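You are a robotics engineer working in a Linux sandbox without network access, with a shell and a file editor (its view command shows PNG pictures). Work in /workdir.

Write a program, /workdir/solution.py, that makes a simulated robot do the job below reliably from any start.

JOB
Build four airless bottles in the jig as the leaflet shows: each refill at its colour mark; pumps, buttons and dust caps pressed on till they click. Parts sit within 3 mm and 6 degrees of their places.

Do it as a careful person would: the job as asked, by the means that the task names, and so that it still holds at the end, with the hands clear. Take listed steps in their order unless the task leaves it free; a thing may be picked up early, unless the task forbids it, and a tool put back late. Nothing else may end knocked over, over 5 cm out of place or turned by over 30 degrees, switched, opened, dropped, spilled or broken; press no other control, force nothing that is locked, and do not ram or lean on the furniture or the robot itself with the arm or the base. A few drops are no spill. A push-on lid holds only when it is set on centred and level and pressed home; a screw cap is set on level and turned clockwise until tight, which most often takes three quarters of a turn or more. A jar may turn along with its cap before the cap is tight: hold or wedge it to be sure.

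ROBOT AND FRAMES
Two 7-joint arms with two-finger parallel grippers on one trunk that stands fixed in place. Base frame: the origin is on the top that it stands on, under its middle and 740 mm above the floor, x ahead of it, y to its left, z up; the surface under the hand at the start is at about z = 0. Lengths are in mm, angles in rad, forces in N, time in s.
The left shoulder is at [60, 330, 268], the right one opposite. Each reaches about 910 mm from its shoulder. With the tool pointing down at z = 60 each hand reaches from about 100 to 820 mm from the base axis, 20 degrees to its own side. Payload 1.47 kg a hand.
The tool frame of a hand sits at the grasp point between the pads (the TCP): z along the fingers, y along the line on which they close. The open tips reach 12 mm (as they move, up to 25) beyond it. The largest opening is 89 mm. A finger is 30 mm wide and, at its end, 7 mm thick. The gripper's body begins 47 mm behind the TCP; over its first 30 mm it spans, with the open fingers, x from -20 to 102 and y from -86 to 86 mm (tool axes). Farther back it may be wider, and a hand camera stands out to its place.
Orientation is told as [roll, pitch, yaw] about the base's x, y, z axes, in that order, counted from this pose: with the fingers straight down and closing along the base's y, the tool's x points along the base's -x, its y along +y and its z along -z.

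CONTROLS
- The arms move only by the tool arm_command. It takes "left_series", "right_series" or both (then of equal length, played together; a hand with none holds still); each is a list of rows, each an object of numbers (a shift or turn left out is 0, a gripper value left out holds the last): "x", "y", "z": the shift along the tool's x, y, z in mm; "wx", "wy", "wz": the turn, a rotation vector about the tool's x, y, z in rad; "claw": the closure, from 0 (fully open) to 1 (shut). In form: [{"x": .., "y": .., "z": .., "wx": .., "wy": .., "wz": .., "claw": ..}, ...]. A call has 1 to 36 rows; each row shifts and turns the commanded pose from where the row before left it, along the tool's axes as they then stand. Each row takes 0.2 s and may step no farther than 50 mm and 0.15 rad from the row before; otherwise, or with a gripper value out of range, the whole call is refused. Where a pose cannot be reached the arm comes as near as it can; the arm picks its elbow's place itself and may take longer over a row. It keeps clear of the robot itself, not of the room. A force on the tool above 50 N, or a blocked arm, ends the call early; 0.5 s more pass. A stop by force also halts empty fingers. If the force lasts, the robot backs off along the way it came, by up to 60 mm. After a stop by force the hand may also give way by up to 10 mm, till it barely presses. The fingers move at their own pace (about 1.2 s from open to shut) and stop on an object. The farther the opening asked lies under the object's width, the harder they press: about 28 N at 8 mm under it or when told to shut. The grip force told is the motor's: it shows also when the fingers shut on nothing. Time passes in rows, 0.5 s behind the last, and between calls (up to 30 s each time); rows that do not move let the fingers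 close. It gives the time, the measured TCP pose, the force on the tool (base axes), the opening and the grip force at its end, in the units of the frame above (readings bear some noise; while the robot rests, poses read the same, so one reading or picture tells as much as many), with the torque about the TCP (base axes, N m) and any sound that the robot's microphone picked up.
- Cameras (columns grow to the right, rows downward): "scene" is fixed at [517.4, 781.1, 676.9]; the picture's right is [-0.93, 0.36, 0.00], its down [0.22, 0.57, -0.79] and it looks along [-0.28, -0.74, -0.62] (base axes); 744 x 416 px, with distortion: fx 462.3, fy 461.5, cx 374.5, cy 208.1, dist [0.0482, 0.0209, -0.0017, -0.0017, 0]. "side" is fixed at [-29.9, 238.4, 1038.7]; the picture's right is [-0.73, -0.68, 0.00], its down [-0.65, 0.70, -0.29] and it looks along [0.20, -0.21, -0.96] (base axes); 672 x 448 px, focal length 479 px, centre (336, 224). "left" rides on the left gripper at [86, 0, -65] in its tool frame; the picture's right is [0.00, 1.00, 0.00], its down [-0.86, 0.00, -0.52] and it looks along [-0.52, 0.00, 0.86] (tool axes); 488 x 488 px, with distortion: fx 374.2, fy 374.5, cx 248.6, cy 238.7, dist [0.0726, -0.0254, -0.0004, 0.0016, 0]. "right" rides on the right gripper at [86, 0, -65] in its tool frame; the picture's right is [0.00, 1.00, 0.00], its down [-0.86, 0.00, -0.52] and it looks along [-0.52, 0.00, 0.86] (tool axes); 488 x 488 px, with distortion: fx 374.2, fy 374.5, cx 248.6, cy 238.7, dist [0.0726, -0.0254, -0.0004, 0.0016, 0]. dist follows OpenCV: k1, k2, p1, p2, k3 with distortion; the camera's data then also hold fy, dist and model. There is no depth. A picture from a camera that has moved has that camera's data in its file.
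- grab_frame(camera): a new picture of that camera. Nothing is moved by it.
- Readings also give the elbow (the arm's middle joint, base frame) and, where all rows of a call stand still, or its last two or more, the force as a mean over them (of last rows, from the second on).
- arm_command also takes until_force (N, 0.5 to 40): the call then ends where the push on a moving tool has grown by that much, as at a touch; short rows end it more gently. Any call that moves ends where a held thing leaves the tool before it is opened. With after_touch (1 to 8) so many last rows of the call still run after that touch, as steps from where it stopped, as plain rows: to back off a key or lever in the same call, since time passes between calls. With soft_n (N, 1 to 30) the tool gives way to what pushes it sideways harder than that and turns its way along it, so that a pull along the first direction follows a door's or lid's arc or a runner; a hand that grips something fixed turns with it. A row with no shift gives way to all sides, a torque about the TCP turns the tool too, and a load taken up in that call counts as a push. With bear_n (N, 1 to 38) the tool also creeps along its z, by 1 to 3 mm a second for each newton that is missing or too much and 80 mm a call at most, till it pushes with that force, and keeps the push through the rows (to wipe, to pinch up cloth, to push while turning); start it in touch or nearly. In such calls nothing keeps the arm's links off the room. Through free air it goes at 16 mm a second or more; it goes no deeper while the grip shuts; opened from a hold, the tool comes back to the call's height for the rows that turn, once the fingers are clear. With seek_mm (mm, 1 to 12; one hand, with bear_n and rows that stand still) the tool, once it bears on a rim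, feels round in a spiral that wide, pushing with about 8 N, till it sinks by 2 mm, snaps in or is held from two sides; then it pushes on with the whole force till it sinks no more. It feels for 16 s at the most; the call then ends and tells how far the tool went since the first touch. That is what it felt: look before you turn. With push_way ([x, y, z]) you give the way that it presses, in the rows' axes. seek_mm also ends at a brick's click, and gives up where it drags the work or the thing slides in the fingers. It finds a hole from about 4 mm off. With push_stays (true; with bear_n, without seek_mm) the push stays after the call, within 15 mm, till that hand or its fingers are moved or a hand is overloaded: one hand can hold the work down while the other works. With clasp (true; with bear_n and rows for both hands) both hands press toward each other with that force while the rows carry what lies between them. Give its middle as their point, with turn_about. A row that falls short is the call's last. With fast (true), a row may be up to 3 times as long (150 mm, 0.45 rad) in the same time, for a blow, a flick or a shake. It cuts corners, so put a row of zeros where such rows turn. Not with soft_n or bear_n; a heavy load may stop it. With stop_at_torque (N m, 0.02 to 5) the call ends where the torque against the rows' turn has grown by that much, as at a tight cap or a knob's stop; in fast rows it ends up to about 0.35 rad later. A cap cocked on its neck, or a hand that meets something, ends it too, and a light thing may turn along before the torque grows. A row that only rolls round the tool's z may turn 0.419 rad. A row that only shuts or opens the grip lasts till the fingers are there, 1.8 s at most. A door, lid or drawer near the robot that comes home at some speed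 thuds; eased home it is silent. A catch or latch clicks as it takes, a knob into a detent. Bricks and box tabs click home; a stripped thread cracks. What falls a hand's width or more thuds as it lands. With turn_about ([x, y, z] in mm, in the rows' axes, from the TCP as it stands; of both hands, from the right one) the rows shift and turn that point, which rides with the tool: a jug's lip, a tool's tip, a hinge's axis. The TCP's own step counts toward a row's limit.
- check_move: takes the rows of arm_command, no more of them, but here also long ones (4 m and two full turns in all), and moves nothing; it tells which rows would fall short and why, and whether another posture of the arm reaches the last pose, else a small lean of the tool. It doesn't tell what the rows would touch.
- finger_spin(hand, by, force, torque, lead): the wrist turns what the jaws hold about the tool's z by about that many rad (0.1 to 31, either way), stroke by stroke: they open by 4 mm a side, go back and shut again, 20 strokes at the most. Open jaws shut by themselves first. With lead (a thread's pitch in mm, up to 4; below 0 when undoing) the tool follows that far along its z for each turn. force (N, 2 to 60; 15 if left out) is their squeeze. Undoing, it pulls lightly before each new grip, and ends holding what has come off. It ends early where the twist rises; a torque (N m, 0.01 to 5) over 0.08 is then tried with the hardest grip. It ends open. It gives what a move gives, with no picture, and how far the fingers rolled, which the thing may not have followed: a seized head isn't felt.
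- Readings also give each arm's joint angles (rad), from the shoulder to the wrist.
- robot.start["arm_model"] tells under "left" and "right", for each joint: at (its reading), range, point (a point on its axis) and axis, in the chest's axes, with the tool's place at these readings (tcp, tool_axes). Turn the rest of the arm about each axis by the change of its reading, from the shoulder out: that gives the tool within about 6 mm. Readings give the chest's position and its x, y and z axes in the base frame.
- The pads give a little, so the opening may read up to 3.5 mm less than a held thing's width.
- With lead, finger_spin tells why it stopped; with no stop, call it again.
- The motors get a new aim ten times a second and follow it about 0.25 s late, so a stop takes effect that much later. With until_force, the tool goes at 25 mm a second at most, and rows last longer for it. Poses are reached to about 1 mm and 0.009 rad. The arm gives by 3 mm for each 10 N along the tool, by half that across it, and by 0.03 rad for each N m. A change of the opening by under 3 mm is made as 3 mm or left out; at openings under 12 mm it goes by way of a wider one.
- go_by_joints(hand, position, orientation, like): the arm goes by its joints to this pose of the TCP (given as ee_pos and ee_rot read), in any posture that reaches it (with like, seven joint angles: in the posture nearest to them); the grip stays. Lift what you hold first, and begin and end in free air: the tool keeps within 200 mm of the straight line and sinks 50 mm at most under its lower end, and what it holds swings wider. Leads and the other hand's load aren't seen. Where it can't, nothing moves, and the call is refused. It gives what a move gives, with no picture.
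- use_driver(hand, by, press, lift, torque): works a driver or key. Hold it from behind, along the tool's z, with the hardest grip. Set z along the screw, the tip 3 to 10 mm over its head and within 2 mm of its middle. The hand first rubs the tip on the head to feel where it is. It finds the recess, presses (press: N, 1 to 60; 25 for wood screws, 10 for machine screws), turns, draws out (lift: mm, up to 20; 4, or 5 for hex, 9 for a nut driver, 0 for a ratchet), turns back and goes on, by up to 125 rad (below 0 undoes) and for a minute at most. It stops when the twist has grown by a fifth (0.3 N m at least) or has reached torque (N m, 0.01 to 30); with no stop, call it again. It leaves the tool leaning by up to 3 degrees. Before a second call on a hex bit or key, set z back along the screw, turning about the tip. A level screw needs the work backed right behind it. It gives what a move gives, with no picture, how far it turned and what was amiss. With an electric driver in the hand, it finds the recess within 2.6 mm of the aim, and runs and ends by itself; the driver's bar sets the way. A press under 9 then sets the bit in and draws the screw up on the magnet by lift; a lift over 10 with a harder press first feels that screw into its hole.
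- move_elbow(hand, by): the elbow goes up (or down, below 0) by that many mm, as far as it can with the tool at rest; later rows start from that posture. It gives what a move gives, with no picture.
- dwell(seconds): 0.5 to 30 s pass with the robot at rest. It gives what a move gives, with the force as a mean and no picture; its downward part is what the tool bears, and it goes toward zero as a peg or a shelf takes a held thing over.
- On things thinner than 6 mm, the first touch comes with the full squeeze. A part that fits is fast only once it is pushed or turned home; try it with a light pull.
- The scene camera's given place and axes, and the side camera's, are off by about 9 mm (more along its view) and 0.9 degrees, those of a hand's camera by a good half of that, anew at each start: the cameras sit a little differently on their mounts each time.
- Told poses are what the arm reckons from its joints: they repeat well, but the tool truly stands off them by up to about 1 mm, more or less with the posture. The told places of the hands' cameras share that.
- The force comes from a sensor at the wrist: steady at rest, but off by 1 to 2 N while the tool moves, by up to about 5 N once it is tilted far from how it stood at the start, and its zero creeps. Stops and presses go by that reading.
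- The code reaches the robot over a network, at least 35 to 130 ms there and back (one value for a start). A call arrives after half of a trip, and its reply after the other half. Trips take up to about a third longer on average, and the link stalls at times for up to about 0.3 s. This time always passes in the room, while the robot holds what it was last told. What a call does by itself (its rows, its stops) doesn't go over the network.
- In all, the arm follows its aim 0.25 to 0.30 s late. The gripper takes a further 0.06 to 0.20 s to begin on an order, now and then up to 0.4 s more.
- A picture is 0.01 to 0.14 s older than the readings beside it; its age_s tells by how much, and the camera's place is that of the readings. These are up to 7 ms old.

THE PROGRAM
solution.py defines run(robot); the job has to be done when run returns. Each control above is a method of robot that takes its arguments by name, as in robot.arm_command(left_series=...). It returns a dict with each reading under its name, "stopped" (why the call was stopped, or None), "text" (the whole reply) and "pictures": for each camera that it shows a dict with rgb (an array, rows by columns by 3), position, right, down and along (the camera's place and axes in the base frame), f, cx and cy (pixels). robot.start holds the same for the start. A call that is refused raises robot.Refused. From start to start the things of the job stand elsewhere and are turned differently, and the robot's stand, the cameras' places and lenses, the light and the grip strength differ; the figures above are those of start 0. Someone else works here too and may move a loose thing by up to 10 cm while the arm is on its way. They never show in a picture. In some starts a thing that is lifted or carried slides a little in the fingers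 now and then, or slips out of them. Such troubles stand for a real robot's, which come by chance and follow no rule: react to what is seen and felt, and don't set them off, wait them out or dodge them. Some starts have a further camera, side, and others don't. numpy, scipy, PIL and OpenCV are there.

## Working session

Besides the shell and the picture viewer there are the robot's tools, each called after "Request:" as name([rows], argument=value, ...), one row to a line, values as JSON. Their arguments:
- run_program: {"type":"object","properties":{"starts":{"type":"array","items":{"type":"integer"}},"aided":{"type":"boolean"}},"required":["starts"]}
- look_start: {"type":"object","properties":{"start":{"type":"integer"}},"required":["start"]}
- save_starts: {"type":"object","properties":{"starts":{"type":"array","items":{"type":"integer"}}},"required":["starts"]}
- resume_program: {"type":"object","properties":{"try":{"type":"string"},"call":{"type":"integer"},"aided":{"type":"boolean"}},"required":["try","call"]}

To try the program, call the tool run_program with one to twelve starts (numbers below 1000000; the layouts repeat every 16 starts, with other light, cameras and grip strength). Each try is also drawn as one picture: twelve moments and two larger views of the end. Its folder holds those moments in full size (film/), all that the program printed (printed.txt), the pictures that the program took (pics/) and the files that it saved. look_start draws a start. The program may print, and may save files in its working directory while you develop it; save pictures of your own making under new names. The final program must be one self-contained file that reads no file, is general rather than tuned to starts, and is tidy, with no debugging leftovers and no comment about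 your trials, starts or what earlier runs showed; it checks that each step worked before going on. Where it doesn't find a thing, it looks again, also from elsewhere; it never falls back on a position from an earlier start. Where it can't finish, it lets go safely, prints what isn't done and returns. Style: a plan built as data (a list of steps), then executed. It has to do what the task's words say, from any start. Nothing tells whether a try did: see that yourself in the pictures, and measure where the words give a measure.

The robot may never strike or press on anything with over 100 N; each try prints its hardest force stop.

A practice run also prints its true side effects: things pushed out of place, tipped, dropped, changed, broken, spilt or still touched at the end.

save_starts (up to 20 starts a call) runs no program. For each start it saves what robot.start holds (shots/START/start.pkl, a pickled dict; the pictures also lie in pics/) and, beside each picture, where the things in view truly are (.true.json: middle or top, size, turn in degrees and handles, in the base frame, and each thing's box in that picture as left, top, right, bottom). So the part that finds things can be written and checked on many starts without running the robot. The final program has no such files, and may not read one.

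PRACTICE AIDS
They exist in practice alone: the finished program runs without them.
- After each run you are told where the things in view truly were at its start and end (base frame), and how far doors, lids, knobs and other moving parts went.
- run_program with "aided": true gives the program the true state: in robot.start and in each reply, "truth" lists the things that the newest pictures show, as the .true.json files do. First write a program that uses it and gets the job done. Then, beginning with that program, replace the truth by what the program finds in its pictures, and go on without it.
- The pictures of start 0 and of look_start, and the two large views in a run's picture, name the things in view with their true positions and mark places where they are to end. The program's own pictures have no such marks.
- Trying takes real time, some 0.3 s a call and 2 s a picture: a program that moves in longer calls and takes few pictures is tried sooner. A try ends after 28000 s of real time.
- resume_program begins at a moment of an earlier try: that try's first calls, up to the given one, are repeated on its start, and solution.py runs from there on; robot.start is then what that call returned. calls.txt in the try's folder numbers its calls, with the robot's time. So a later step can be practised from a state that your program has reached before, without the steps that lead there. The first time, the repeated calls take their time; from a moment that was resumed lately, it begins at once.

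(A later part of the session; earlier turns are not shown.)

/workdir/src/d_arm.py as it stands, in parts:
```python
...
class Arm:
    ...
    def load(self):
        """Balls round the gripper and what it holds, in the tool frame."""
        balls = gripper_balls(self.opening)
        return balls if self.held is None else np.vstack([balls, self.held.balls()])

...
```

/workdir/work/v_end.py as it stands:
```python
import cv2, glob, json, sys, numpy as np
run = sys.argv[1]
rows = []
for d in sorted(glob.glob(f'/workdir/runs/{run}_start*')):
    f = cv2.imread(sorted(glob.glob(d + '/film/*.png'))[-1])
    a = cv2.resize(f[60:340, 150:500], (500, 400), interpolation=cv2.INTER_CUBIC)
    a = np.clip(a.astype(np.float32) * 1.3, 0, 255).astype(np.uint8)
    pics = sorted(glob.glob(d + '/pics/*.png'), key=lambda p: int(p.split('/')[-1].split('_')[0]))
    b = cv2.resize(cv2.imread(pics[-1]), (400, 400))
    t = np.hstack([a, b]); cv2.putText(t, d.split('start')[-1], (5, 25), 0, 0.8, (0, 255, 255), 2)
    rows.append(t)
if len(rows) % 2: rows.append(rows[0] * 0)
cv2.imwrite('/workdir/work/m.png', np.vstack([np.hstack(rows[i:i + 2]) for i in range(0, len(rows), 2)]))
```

View /workdir/work/m.png

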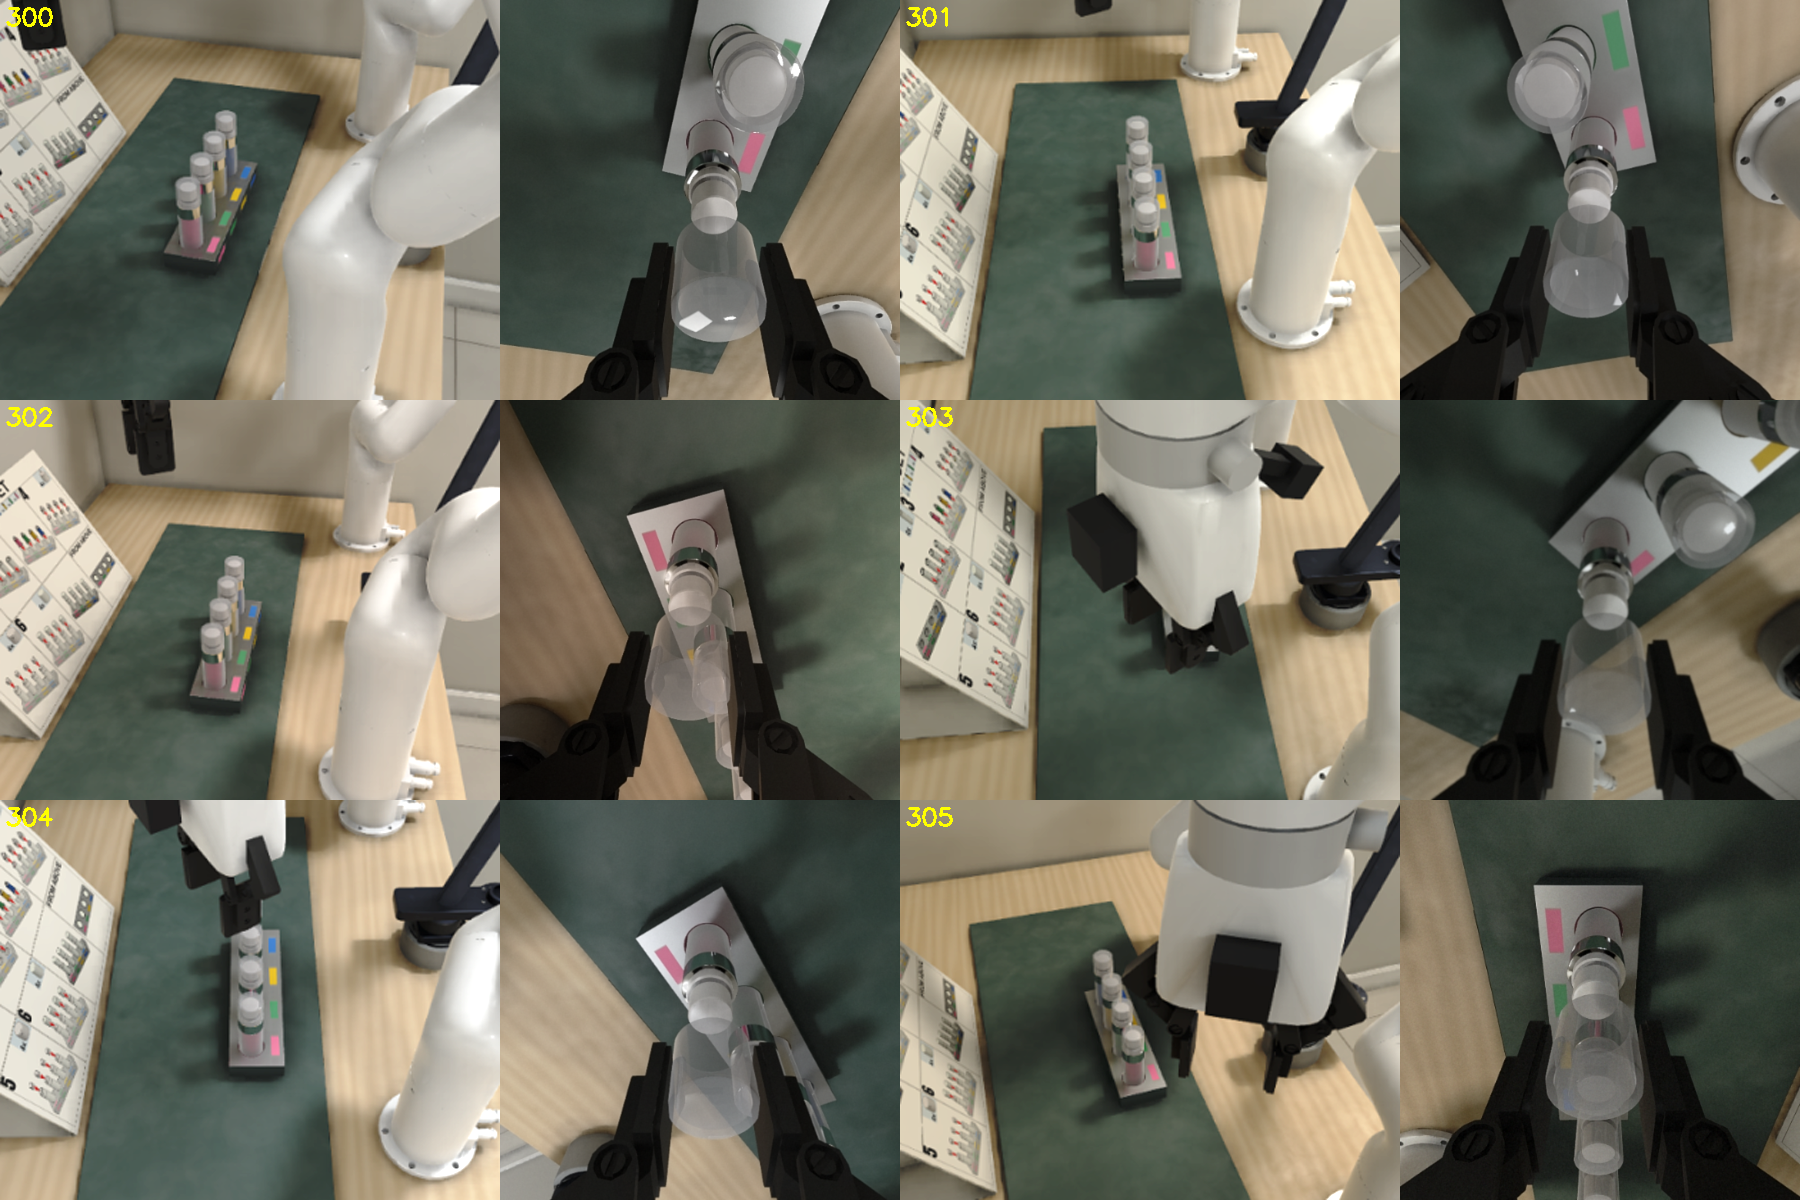

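View /workdir/runs/043_start303/film.png

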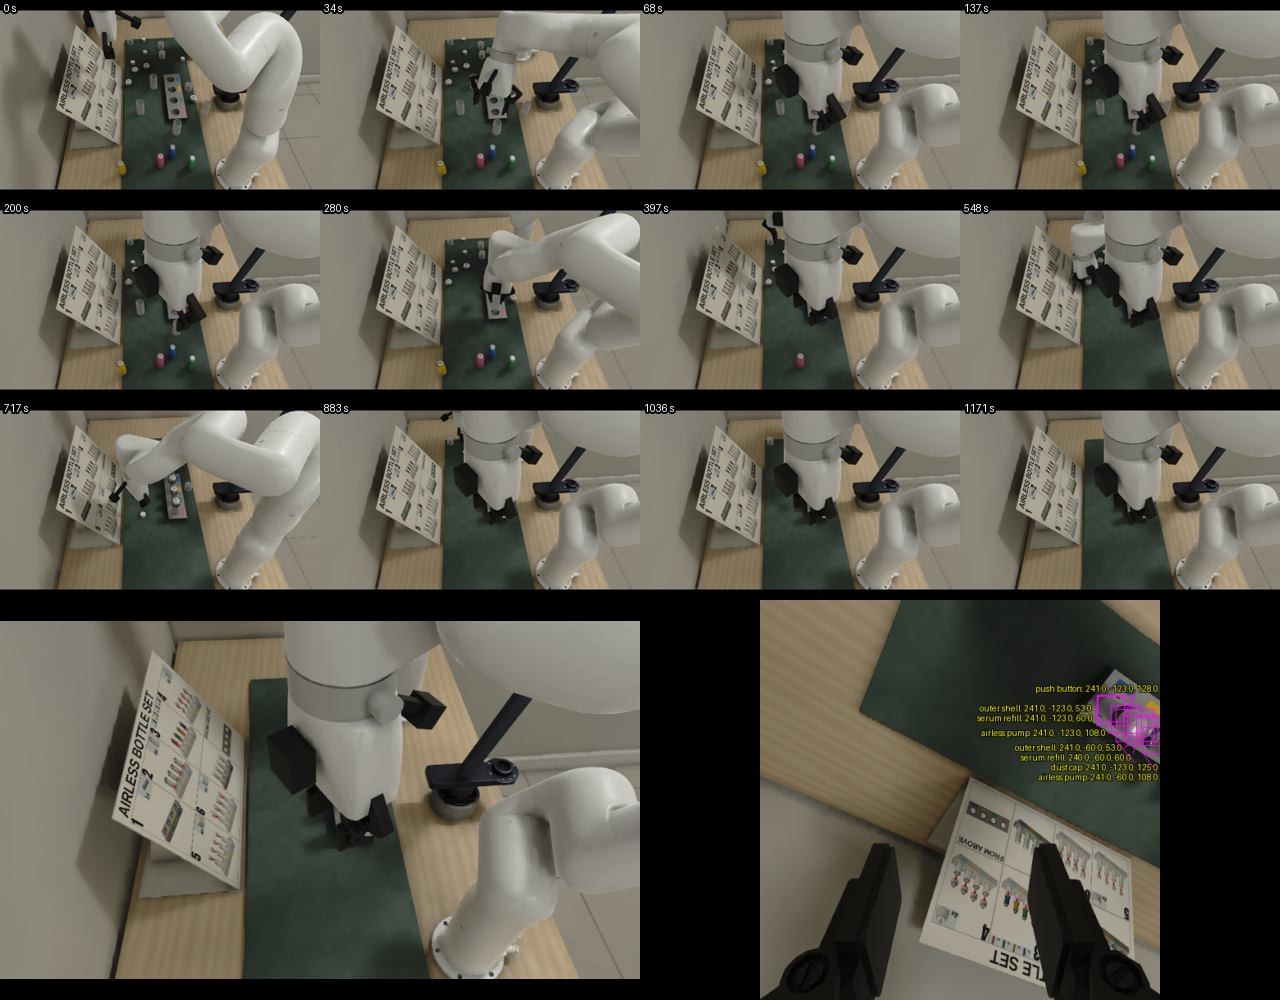

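Request:
run_program(starts=[306,307,308,309,310,311])

```text
start 306: the program ran to its end; ended at 1115 s after 831 calls; force stops 0; side effects: none; picture: runs/044_start306/film.png
truly, at the start (base frame, mm): outer shell middle [255.0, 382.0, 47.0], turned -180.0 degrees; serum refill middle [346.0, 282.0, 50.0], turned 162.0 degrees; outer shell middle [324.0, 220.0, 47.0], turned -90.0 degrees; serum refill middle [163.0, 263.0, 40.0], turned 154.0 degrees; outer shell middle [444.0, 154.0, 47.0], turned 52.0 degrees; serum refill middle [434.0, 299.0, 50.0], turned 149.0 degrees; outer shell middle [372.0, 16.0, 47.0], turned -116.0 degrees; serum refill middle [317.0, 344.0, 50.0], turned -81.0 degrees; airless pump middle [172.0, -52.0, 23.0], turned 6.0 degrees; push button middle [207.0, -378.0, 19.0], turned -105.0 degrees; dust cap middle [189.0, -294.0, 27.0], turned -23.0 degrees; airless pump middle [485.0, 14.0, 28.0], turned 99.0 degrees; push button middle [324.0, -331.0, 19.0], turned -99.0 degrees; dust cap middle [433.0, -396.0, 27.0], turned 114.0 degrees; airless pump middle [452.0, -127.0, 28.0], turned 174.0 degrees; push button middle [375.0, -206.0, 19.0], turned -147.0 degrees
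truly, at the end (base frame, mm): outer shell middle [290.0, 112.0, 53.0], turned 128.0 degrees; serum refill middle [290.0, 113.0, 60.0], turned 158.0 degrees; outer shell middle [291.0, 51.0, 53.0], turned -150.0 degrees; serum refill middle [291.0, 52.0, 60.0], turned -35.0 degrees; outer shell middle [290.0, -10.0, 53.0], turned 19.0 degrees; serum refill middle [290.0, -10.0, 60.0], turned 149.0 degrees; outer shell middle [291.0, -73.0, 53.0], turned -115.0 degrees; serum refill middle [291.0, -72.0, 60.0], turned -156.0 degrees; airless pump middle [290.0, 112.0, 108.0], turned -131.0 degrees; push button middle [290.0, 112.0, 128.0], turned -91.0 degrees; dust cap middle [290.0, -10.0, 125.0], turned 67.0 degrees; airless pump middle [291.0, 51.0, 108.0], turned 140.0 degrees; push button middle [290.0, -10.0, 128.0], turned -83.0 degrees; dust cap middle [290.0, 112.0, 125.0], turned 132.0 degrees; airless pump middle [291.0, -73.0, 108.0], turned -141.0 degrees; push button middle [291.0, -73.0, 128.0], turned -89.0 degrees
fit the pump of bottle 2: the pump is not where it was seen

start 307: the program ran to its end; ended at 1276 s after 881 calls; force stops 0; side effects: none; picture: runs/044_start307/film.png
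truly, at the start (base frame, mm): outer shell middle [158.0, 268.0, 37.0], turned -130.0 degrees; serum refill middle [405.0, 374.0, 50.0], turned 26.0 degrees; outer shell middle [378.0, 186.0, 47.0], turned 174.0 degrees; serum refill middle [175.0, 407.0, 40.0], turned -157.0 degrees; outer shell middle [447.0, 127.0, 47.0], turned 80.0 degrees; serum refill middle [490.0, 371.0, 50.0], turned -73.0 degrees; outer shell middle [385.0, 270.0, 47.0], turned 45.0 degrees; serum refill middle [343.0, 392.0, 50.0], turned 12.0 degrees; airless pump middle [167.0, 104.0, 22.0], turned 139.0 degrees; push button middle [205.0, 25.0, 19.0], turned -67.0 degrees; dust cap middle [251.0, -272.0, 27.0], turned -115.0 degrees; airless pump middle [482.0, 9.0, 28.0], turned -127.0 degrees; push button middle [349.0, -130.0, 19.0], turned -159.0 degrees; dust cap middle [406.0, -264.0, 27.0], turned 81.0 degrees; airless pump middle [394.0, 14.0, 28.0], turned -106.0 degrees; push button middle [345.0, -205.0, 19.0], turned -4.0 degrees
truly, at the end (base frame, mm): outer shell middle [290.0, 213.0, 53.0], turned 20.0 degrees; serum refill middle [290.0, 213.0, 60.0], turned 26.0 degrees; outer shell middle [290.0, 27.0, 53.0], turned 145.0 degrees; serum refill middle [291.0, 151.0, 60.0], turned 8.0 degrees; outer shell middle [290.0, 90.0, 53.0], turned 66.0 degrees; serum refill middle [290.0, 89.0, 60.0], turned -145.0 degrees; outer shell middle [290.0, 151.0, 53.0], turned 91.0 degrees; serum refill middle [290.0, 26.0, 60.0], turned -46.0 degrees; airless pump middle [290.0, 213.0, 108.0], turned 90.0 degrees; push button middle [290.0, 27.0, 128.0], turned -90.0 degrees; dust cap middle [290.0, 90.0, 125.0], turned -10.0 degrees; airless pump middle [290.0, 151.0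, 108.0], turned -112.0 degrees; push button middle [290.0, 90.0, 128.0], turned -90.0 degrees; dust cap middle [290.0, 151.0, 125.0], turned 110.0 degrees; airless pump middle [290.0, 27.0, 108.0], turned 179.0 degrees; push button middle [290.0, 213.0, 128.0], turned -89.0 degrees
fit the pump of bottle 1: the pump is not where it was seen

start 308: the program ran to its end; ended at 1072 s after 793 calls; force stops 0; side effects: none; picture: runs/044_start308/film.png
truly, at the start (base frame, mm): outer shell middle [207.0, 111.0, 47.0], turned 131.0 degrees; serum refill middle [406.0, 364.0, 50.0], turned -146.0 degrees; outer shell middle [431.0, 97.0, 47.0], turned -60.0 degrees; serum refill middle [229.0, 441.0, 50.0], turned -34.0 degrees; outer shell middle [385.0, 272.0, 47.0], turned 118.0 degrees; serum refill middle [497.0, 395.0, 50.0], turned 38.0 degrees; outer shell middle [271.0, 306.0, 47.0], turned 168.0 degrees; serum refill middle [343.0, 393.0, 50.0], turned 44.0 degrees; airless pump middle [207.0, -228.0, 28.0], turned 22.0 degrees; push button middle [208.0, -61.0, 19.0], turned -55.0 degrees; dust cap middle [217.0, -299.0, 27.0], turned 116.0 degrees; airless pump middle [453.0, 175.0, 28.0], turned -157.0 degrees; push button middle [363.0, -282.0, 19.0], turned -179.0 degrees; dust cap middle [364.0, -228.0, 27.0], turned 28.0 degrees; airless pump middle [380.0, 164.0, 28.0], turned 6.0 degrees; push button middle [284.0, -115.0, 19.0], turned -33.0 degrees
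truly, at the end (base frame, mm): outer shell middle [291.0, 27.0, 53.0], turned 132.0 degrees; serum refill middle [289.0, 213.0, 60.0], turned 173.0 degrees; outer shell middle [291.0, 89.0, 53.0], turned -104.0 degrees; serum refill middle [290.0, 150.0, 60.0], turned -111.0 degrees; outer shell middle [290.0, 150.0, 53.0], turned 105.0 degrees; serum refill middle [291.0, 89.0, 60.0], turned 5.0 degrees; outer shell middle [290.0, 213.0, 53.0], turned -177.0 degrees; serum refill middle [291.0, 27.0, 60.0], turned -21.0 degrees; airless pump middle [290.0, 213.0, 108.0], turned 96.0 degrees; push button middle [291.0, 27.0, 128.0], turned -90.0 degrees; dust cap middle [290.0, 213.0, 125.0], turned -125.0 degrees; airless pump middle [291.0, 89.0, 108.0], turned 158.0 degrees; push button middle [290.0, 150.0, 128.0], turned -90.0 degrees; dust cap middle [291.0, 27.0, 125.0], turned 73.0 degrees; airless pump middle [291.0, 27.0, 108.0], turned -8.0 degrees; push button middle [291.0, 89.0, 128.0], turned -89.0 degrees

start 309: the program ran to its end; ended at 2232 s after 1622 calls; force stops 0; side effects: none; picture: runs/044_start309/film.png
truly, at the start (base frame, mm): outer shell middle [204.0, 471.0, 47.0], turned -65.0 degrees; serum refill middle [404.0, 360.0, 50.0], turned -79.0 degrees; outer shell middle [402.0, 107.0, 47.0], turned -91.0 degrees; serum refill middle [235.0, 363.0, 50.0], turned 87.0 degrees; outer shell middle [460.0, 118.0, 47.0], turned -112.0 degrees; serum refill middle [556.0, 358.0, 13.0], turned -92.0 degrees; outer shell middle [445.0, 26.0, 47.0], turned 171.0 degrees; serum refill middle [316.0, 406.0, 50.0], turned -169.0 degrees; airless pump middle [170.0, -203.0, 18.0], turned -72.0 degrees; push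 button middle [190.0, -52.0, 19.0], turned 60.0 degrees; dust cap middle [164.0, -127.0, 17.0], turned -90.0 degrees; airless pump middle [282.0, -63.0, 28.0], turned 33.0 degrees; push button middle [369.0, -200.0, 19.0], turned -178.0 degrees; dust cap middle [375.0, -153.0, 27.0], turned -165.0 degrees; airless pump middle [355.0, 200.0, 28.0], turned 95.0 degrees; push button middle [442.0, -154.0, 19.0], turned 37.0 degrees
truly, at the end (base frame, mm): outer shell middle [290.0, 212.0, 53.0], turned -112.0 degrees; serum refill middle [290.0, 213.0, 60.0], turned -78.0 degrees; outer shell middle [290.0, 26.0, 53.0], turned 0.0 degrees; serum refill middle [290.0, 151.0, 60.0], turned 98.0 degrees; outer shell middle [290.0, 151.0, 53.0], turned -83.0 degrees; serum refill middle [290.0, 90.0, 60.0], turned 62.0 degrees; outer shell middle [290.0, 90.0, 53.0], turned -154.0 degrees; serum refill middle [291.0, 26.0, 60.0], turned 53.0 degrees; airless pump middle [290.0, 212.0, 108.0], turned 48.0 degrees; push button middle [290.0, 26.0, 128.0], turned -89.0 degrees; dust cap middle [290.0, 151.0, 125.0], turned -111.0 degrees; airless pump middle [290.0, 26.0, 108.0], turned 33.0 degrees; push button middle [290.0, 151.0, 128.0], turned -89.0 degrees; dust cap middle [290.0, 26.0, 125.0], turned 156.0 degrees; airless pump middle [290.0, 90.0, 108.0], turned 40.0 degrees; push button middle [290.0, 90.0, 128.0], turned -89.0 degrees
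fit the refill of bottle 1: the left arm was stopped in row 5 (left hand): the held thing left the tool; the commanded pose is now the measured one
fit the refill of bottle 1: the left arm was stopped (left hand): the held thing left the tool; the commanded pose is now the measured one
fit the pump of bottle 4: the right arm was stopped (right hand): the held thing left the tool; the commanded pose is now the measured one
fit the pump of bottle 4: the left arm was stopped (left hand): the held thing left the tool; the commanded pose is now the measured one

start 310: the program ran to its end; ended at 1502 s after 1014 calls; force stops 0; side effects: none; picture: runs/044_start310/film.png
truly, at the start (base frame, mm): outer shell middle [221.0, 242.0, 47.0], turned -43.0 degrees; serum refill middle [463.0, 234.0, 50.0], turned 64.0 degrees; outer shell middle [396.0, -43.0, 47.0], turned 171.0 degrees; serum refill middle [237.0, 193.0, 50.0], turned 93.0 degrees; outer shell middle [442.0, 35.0, 47.0], turned 26.0 degrees; serum refill middle [571.0, 165.0, 13.0], turned -92.0 degrees; outer shell middle [360.0, 58.0, 47.0], turned -156.0 degrees; serum refill middle [312.0, 182.0, 50.0], turned -68.0 degrees; airless pump middle [203.0, -273.0, 28.0], turned 140.0 degrees; push button middle [202.0, -162.0, 19.0], turned -39.0 degrees; dust cap middle [170.0, -425.0, 17.0], turned -77.0 degrees; airless pump middle [377.0, -109.0, 28.0], turned -106.0 degrees; push button middle [299.0, -401.0, 19.0], turned -76.0 degrees; dust cap middle [421.0, -495.0, 27.0], turned 148.0 degrees; airless pump middle [457.0, -78.0, 28.0], turned -131.0 degrees; push button middle [481.0, -489.0, 19.0], turned -22.0 degrees
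truly, at the end (base frame, mm): outer shell middle [289.0, -49.0, 53.0], turned -71.0 degrees; serum refill middle [290.0, 13.0, 60.0], turned 17.0 degrees; outer shell middle [290.0, -172.0, 53.0], turned 156.0 degrees; serum refill middle [289.0, -49.0, 60.0], turned 109.0 degrees; outer shell middle [289.0, -110.0, 53.0], turned 42.0 degrees; serum refill middle [290.0, -110.0, 60.0], turned -38.0 degrees; outer shell middle [290.0, 13.0, 53.0], turned 69.0 degrees; serum refill middle [290.0, -172.0, 60.0], turned 131.0 degrees; airless pump middle [289.0, -49.0, 108.0], turned -70.0 degrees; push button middle [290.0, -172.0, 128.0], turned -90.0 degrees; dust cap middle [289.0, -49.0, 125.0], turned 163.0 degrees; airless pump middle [290.0, -172.0, 108.0], turned -106.0 degrees; push button middle [289.0, -110.0, 128.0], turned -90.0 degrees; dust cap middle [290.0, 13.0, 125.0], turned -48.0 degrees; airless pump middle [289.0, -110.0, 108.0], turned -100.0 degrees; push button middle [290.0, 13.0, 128.0], turned -89.0 degrees
fit the shell of bottle 2: the left arm was stopped in row 5 (left hand): the held thing left the tool; the commanded pose is now the measured one
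fit the refill of bottle 1: the left arm was stopped (left hand): the held thing left the tool; the commanded pose is now the measured one

start 311: the program ran to its end; ended at 1641 s after 1222 calls; force stops 0; side effects: none; picture: runs/044_start311/film.png
truly, at the start (base frame, mm): outer shell middle [166.0, 124.0, 37.0], turned 12.0 degrees; serum refill middle [395.0, 326.0, 50.0], turned 83.0 degrees; outer shell middle [302.0, 180.0, 47.0], turned -80.0 degrees; serum refill middle [204.0, 282.0, 50.0], turned 123.0 degrees; outer shell middle [458.0, -3.0, 47.0], turned -66.0 degrees; serum refill middle [447.0, 316.0, 50.0], turned 12.0 degrees; outer shell middle [413.0, 237.0, 47.0], turned -81.0 degrees; serum refill middle [340.0, 287.0, 50.0], turned -49.0 degrees; airless pump middle [175.0, 23.0, 24.0], turned 71.0 degrees; push button middle [220.0, -311.0, 19.0], turned 69.0 degrees; dust cap middle [211.0, -370.0, 27.0], turned -86.0 degrees; airless pump middle [469.0, 85.0, 28.0], turned 104.0 degrees; push button middle [358.0, -395.0, 19.0], turned -104.0 degrees; dust cap middle [488.0, -365.0, 27.0], turned 70.0 degrees; airless pump middle [433.0, -73.0, 28.0], turned 36.0 degrees; push button middle [428.0, -261.0, 19.0], turned -157.0 degrees
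truly, at the end (base frame, mm): outer shell middle [290.0, 114.0, 53.0], turned 10.0 degrees; serum refill middle [290.0, 114.0, 60.0], turned 20.0 degrees; outer shell middle [291.0, -10.0, 53.0], turned -18.0 degrees; serum refill middle [290.0, 51.0, 60.0], turned 121.0 degrees; outer shell middle [291.0, -72.0, 53.0], turned -71.0 degrees; serum refill middle [291.0, -10.0, 60.0], turned 9.0 degrees; outer shell middle [290.0, 52.0, 53.0], turned -37.0 degrees; serum refill middle [291.0, -72.0, 60.0], turned 105.0 degrees; airless pump middle [290.0, 114.0, 108.0], turned 145.0 degrees; dust cap middle [290.0, 52.0, 125.0], turned 139.0 degrees; airless pump middle [291.0, -10.0, 108.0], turned 59.0 degrees; push button middle [290.0, 52.0, 128.0], turned -89.0 degrees; dust cap middle [290.0, 114.0, 125.0], turned 100.0 degrees; airless pump middle [291.0, -72.0, 108.0], turned 13.0 degrees; airless pump middle [290.0, 52.0, 108.0], turned 128.0 degrees; dust cap middle [291.0, -10.0, 125.0], turned 103.0 degrees
fit the shell of bottle 1: the shell doesn't go in
fit the refill of bottle 1: the refill doesn't go in
```

```bash
cd /workdir; cmp solution.py runs/044_start311/solution.py && echo same; python3 work/v_end.py 044
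```

```text
same
```

View /workdir/work/m.png

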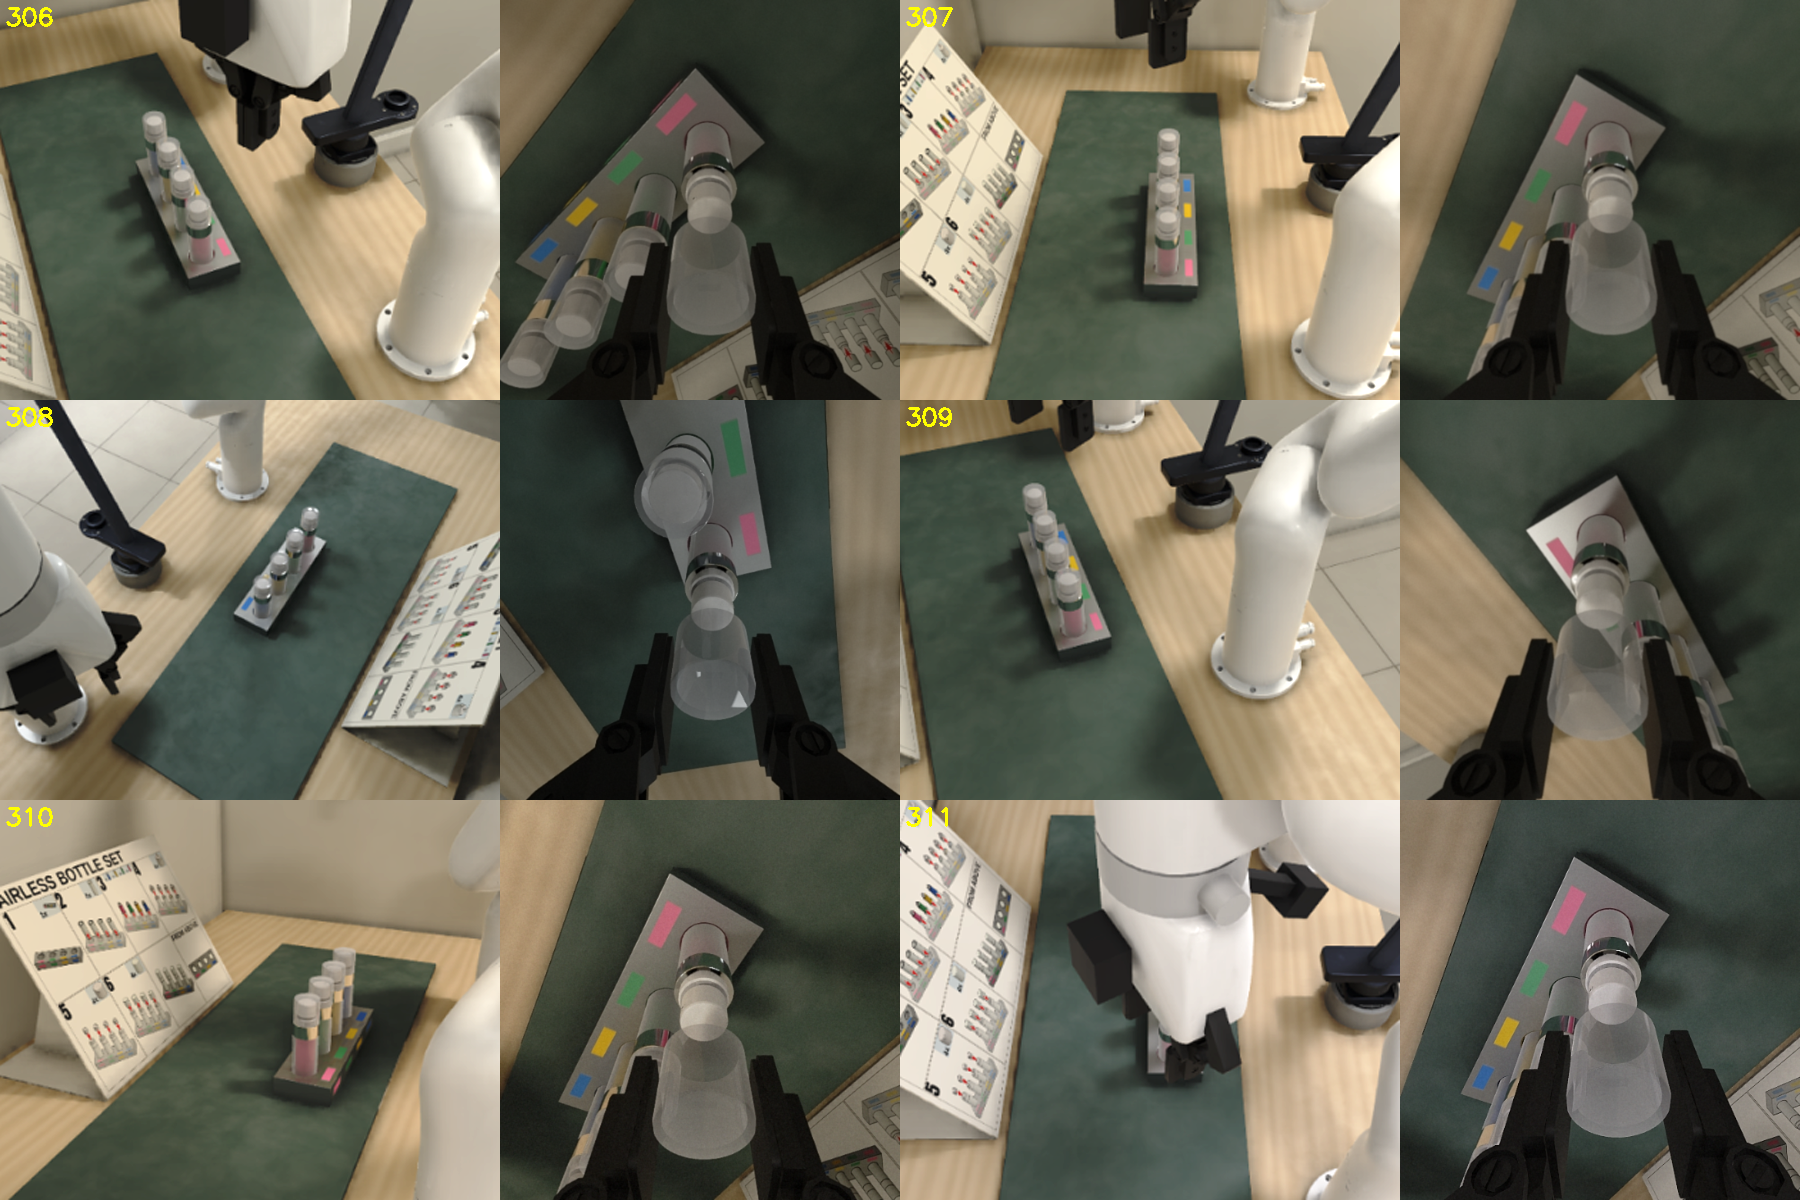

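View /workdir/runs/044_start311/film.png

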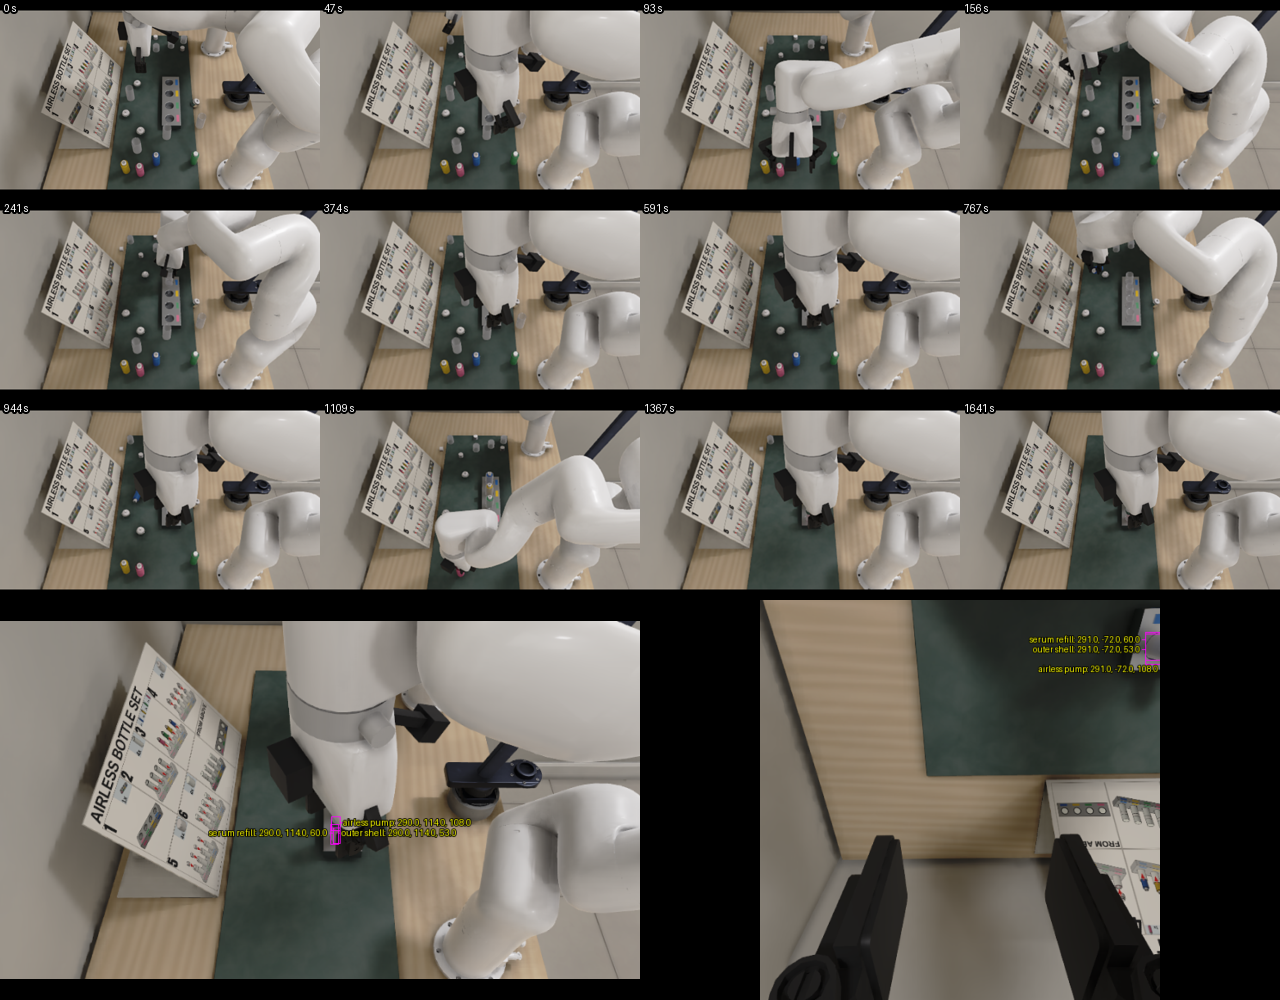

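```bash
cd /workdir; python3 - <<'E'
L=[l.split() for l in open('runs/044_start311/calls.txt')]
run=0
for i,l in enumerate(L):
    if l[-1]=='arm_command': run+=1
    else:
        if run>22: print('calls',i-run+1,i,'t',L[i-run][1],L[i-1][1])
        run=0
print(len(L)); 
G=[int(l[0]) for l in L if l[-1]=='grab_frame']; print(len(G))
import glob
F=sorted(glob.glob('runs/044_start311/pics/*.png'),key=lambda f:int(f.split('/')[-1].split('_')[0])); F=[f for f in F if not f.split('/')[-1].startswith('000')]
print(len(F),F[:3]); print([(g,f.split('/')[-1]) for g,f in zip(G,F) if 110<g<330 or 480<g<660][:70])
E
tail -3 runs/043_start303/calls.txt; cat work/z_res.py | head -40; grep -n "def feel_to" -A22 src/d_arm.py; grep -n "FREE_FALL" src/*.py
```

```text
calls 129 250 t 175.6 318.1
calls 455 576 t 618.5 765.6
1220
216
216 ['runs/044_start311/pics/006_left.png', 'runs/044_start311/pics/014_right.png', 'runs/044_start311/pics/019_right.png']
[(111, '132_left.png'), (115, '137_left.png'), (117, '139_left.png'), (124, '147_left.png'), (126, '149_left.png'), (128, '152_left.png'), (252, '287_left.png'), (259, '294_left.png'), (262, '298_left.png'), (266, '302_left.png'), (272, '309_left.png'), (274, '311_left.png'), (276, '313_left.png'), (278, '315_left.png'), (280, '317_left.png'), (282, '319_left.png'), (284, '321_left.png'), (286, '323_left.png'), (288, '325_left.png'), (292, '330_right.png'), (294, '332_right.png'), (296, '334_right.png'), (298, '336_right.png'), (300, '338_right.png'), (302, '340_right.png'), (304, '342_right.png'), (306, '344_right.png'), (308, '346_right.png'), (311, '350_right.png'), (316, '355_right.png'), (319, '358_right.png'), (324, '363_left.png'), (327, '367_left.png'), (578, '629_left.png'), (587, '638_right.png'), (590, '641_right.png'), (592,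 '643_right.png'), (598, '649_left.png'), (600, '651_left.png'), (602, '653_left.png'), (604, '655_left.png'), (606, '658_left.png'), (608, '660_left.png'), (610, '662_left.png'), (612, '664_left.png'), (614, '666_left.png'), (617, '669_right.png'), (619, '671_right.png'), (621, '673_right.png'), (623, '675_right.png'), (625, '677_right.png'), (627, '679_right.png'), (629, '681_right.png'), (631, '683_right.png'), (633, '685_right.png'), (636, '688_right.png'), (640, '693_right.png'), (643, '696_right.png'), (648, '701_left.png'), (652, '705_left.png'), (657, '710_left.png')]
824 1167.6 s arm_command
825 1169.2 s go_by_joints
826 1171.0 s go_by_joints


def _run(robot):
    W = World(np.array([188.5945103208802, -320.49957863153094]), np.array([508.5945103208802, 559.500421368469]), np.array([[0.9999993140038762, -0.0011713205267297401, 0.0, 290.11921688065434], [0.00117132052672974, 0.9999993140038763, 0.0, 119.91041709262149], [0.0, 0.0, 0.9999999999999999, 38.0], [0.0, 0.0, 0.0, 1.0]]), np.array([[0.9999997936333697, 0.0006424431633035188, 0.0, 519.6061397681038], [-0.0006424431633035188, 0.9999997936333697, 0.0, 119.94483530777748], [0.0, 0.0, 0.9999999999999999, 0.0], [0.0, 0.0, 0.0, 1.0]]), ['blue', 'yellow', 'green', 'pink']); rig = Rig(robot, W)
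    rig.arms['left'].mount, rig.arms['left'].slack = np.array([[-0.0016765448491372944, -0.8553640944203141, -0.5179801687071471, 82.88918015210774], [0.9999669241130963, -0.005556596329997606, 0.005939269064328794, 6.117179342236207], [-0.00795844420917786, -0.5179530786027112, 0.8553451183772214, -60.810425531088896], [0.0, 0.0, 0.0, 1.0]]), np.array([0.00016660313896799873, -0.0011732821153424512, 0.00024500285620866524, 0.00037548068065870114, 0.001089681110169597, 5.474140976379518e-05, 0.0])
    rig.arms['right'].mount, rig.arms['right'].slack = np.array([[-0.0001581688185583643, -0.8538264896456963, -0.5205134970026546, 86.60195526714836], [0.999994734344248, -0.0018222527131090244, 0.002685270717539686, -1.3448721511164532], [-0.003241262402628243, -0.5205103314316681, 0.8538222819128886, -61.02893039772849], [0.0, 0.0, 0.0, 1.0]]), np.array([-0.00030373944606388903, 0.0007959297833986859, -0.0005975895697449377, -0.0009282801469741053, 0.0007395216997249372, 0.0015148603630384654, 0.0])
    plan = build_plan(); N = 16
    W.fitted = [seat_of(W, *s.arguments) for s in plan[1:N]]
    clear_hands(rig); plan[N].action = plan[N].retry
    for step in plan[N:]:
        if not carry_out(rig, step): print('gave up'); return
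278:    def feel_to(self, target, force=4.0):
279-        """Move straight toward the target till something is touched; tells how far short of it the tool stays."""
280-        way = unit(target[:3, 3] - self.tool[:3, 3])
281-        self.line(target, 2.0, until_force=force)
282-        return float((target[:3, 3] - self.tool[:3, 3]) @ way)
283-
284-    def set_opening(self, opening):
285-        self.command([{"claw": float(np.clip(1 - opening / WIDEST, 0, 1))}], self.aim)
286-
287-    def view(self):
288-        return View(self.rig.call("grab_frame", camera=self.hand)["pictures"][self.hand], self)
src/i_grip.py:7:FREE_FALL = {REFILL: 13.0}      # a refill is let go this far above its seat, where the fingers meet the shell
src/i_grip.py:150:    goal = Part(part.shape, seat.at(FREE_FALL.get(part.shape, 0)), UP)
src/j_skill.py:176:    target = moved(home, FREE_FALL.get(shape, -1.0) * UP)
```

```bash
cd /workdir; python3 - <<'E'
import glob,cv2,json,numpy as np
d='runs/044_start311/'
L=[l.split() for l in open(d+'calls.txt')]
G=[int(l[0]) for l in L if l[-1]=='grab_frame']
F=sorted(glob.glob(d+'pics/*.png'),key=lambda f:int(f.split('/')[-1].split('_')[0]))
ims=[]
for g,f in zip(G,F):
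    if 114<g<260 or 330<g<378 or 440<g<580:
        j=json.load(open(f[:-4]+'.json')); print(g,f.split('/')[-1],np.round(j.get('position',0),0),end=' | ')
        im=cv2.imread(f); im=(255*(im/255.)**.8).astype(np.uint8); im=cv2.resize(im,(366,366)); cv2.putText(im,f'{g} {f[-9:-4]}',(4,20),0,.6,(0,255,255),2); ims.append(im)
ims=ims[:25]
while len(ims)%5: ims.append(ims[0]*0)
cv2.imwrite('work/m.png',np.vstack([np.hstack(ims[i:i+5]) for i in range(0,len(ims),5)]))
E
sed -n 122,140p runs/044_start311/calls.txt | tr '\n' ';'
```

```text
115 118_right.png [ 581. -452.  159.] | 117 124_left.png [321. -20. 167.] | 124 127_left.png [ 30.  66. 168.] | 126 132_left.png [217. 168. 167.] | 128 137_left.png [436.  83. 244.] | 252 139_left.png [436.  83. 193.] | 259 147_left.png [313.  13. 198.] | 332 355_right.png [ 642. -273.  186.] | 335 358_right.png [ 578. -452.  160.] | 337 363_left.png [321. -19. 166.] | 340 367_left.png [ 30.  69. 167.] | 344 372_left.png [220. 169. 167.] | 347 375_left.png [348. 239. 194.] | 349 377_left.png [248. 138. 194.] | 355 380_left.png [248. 428. 194.] | 358 385_left.png [ 21.  81. 182.] | 360 388_left.png [311. 170. 181.] | 363 390_left.png [211. -20. 181.] | 365 397_right.png [140. -73. 201.] | 372 400_right.png [ 433. -118.  202.] | 441 465_right.png [151. 230. 247.] | 443 467_right.png [133. 212. 183.] | 450 474_right.png [246. 189. 202.] | 452 481_right.png [246. 189. 219.] | 454 487_left.png [317. 203. 252.] | 578 489_left.png [318. 202. 201.] | 122 170.2 s go_by_joints;123 172.4 s arm_command;124 172.5 s grab_frame;125 173.4 s arm_command;126 173.5 s grab_frame;127 174.4 s arm_command;128 174.5 s grab_frame;129 175.6 s arm_command;130 176.4 s arm_command;131 178.0 s arm_command;132 179.4 s arm_command;133 180.2 s arm_command;134 181.0 s arm_command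;135 182.6 s arm_command;136 183.9 s arm_command;137 184.7 s arm_command;138 185.5 s arm_command;139 187.2 s arm_command;140 188.5 s arm_command;
```

```bash
cd /workdir; python3 - <<'E'
import glob,cv2,json,numpy as np
d='runs/044_start311/'
L=[l.split() for l in open(d+'calls.txt')]
G=[int(l[0]) for l in L if l[-1]=='grab_frame']
F=sorted(glob.glob(d+'pics/*.png'),key=lambda f:int(f.split('/')[-1].split('_')[0])); F=[f for f in F if not f.split('/')[-1].startswith('000')]
ims=[]
for g,f in zip(G,F):
    if 114<g<260 or 364<g<378 or 442<g<590:
        j=json.load(open(f[:-4]+'.json')); print(g,f.split('/')[-1],np.round(j.get('position',0),0),end=' | ')
        im=cv2.imread(f); im=(255*(im/255.)**.8).astype(np.uint8); im=cv2.resize(im,(366,366)); cv2.putText(im,f'{g} {f[-9:-4]}',(4,20),0,.6,(0,255,255),2); ims.append(im)
ims=ims[:20]
while len(ims)%5: ims.append(ims[0]*0)
cv2.imwrite('work/m.png',np.vstack([np.hstack(ims[i:i+5]) for i in range(0,len(ims),5)]))
E
```

```text
115 137_left.png [436.  83. 244.] | 117 139_left.png [436.  83. 193.] | 124 147_left.png [313.  13. 198.] | 126 149_left.png [314.  14. 198.] | 128 152_left.png [313.  13. 202.] | 252 287_left.png [395.  98. 248.] | 259 294_left.png [528. -62. 193.] | 365 407_right.png [436. -53. 198.] | 372 414_right.png [ 333. -148.  202.] | 443 489_left.png [318. 202. 201.] | 450 496_left.png [205. -96. 258.] | 452 498_left.png [208. -96. 260.] | 454 500_left.png [208. -96. 265.] | 578 629_left.png [ 404. -105.  259.] | 587 638_right.png [ 501. -150.  193.] | 
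```

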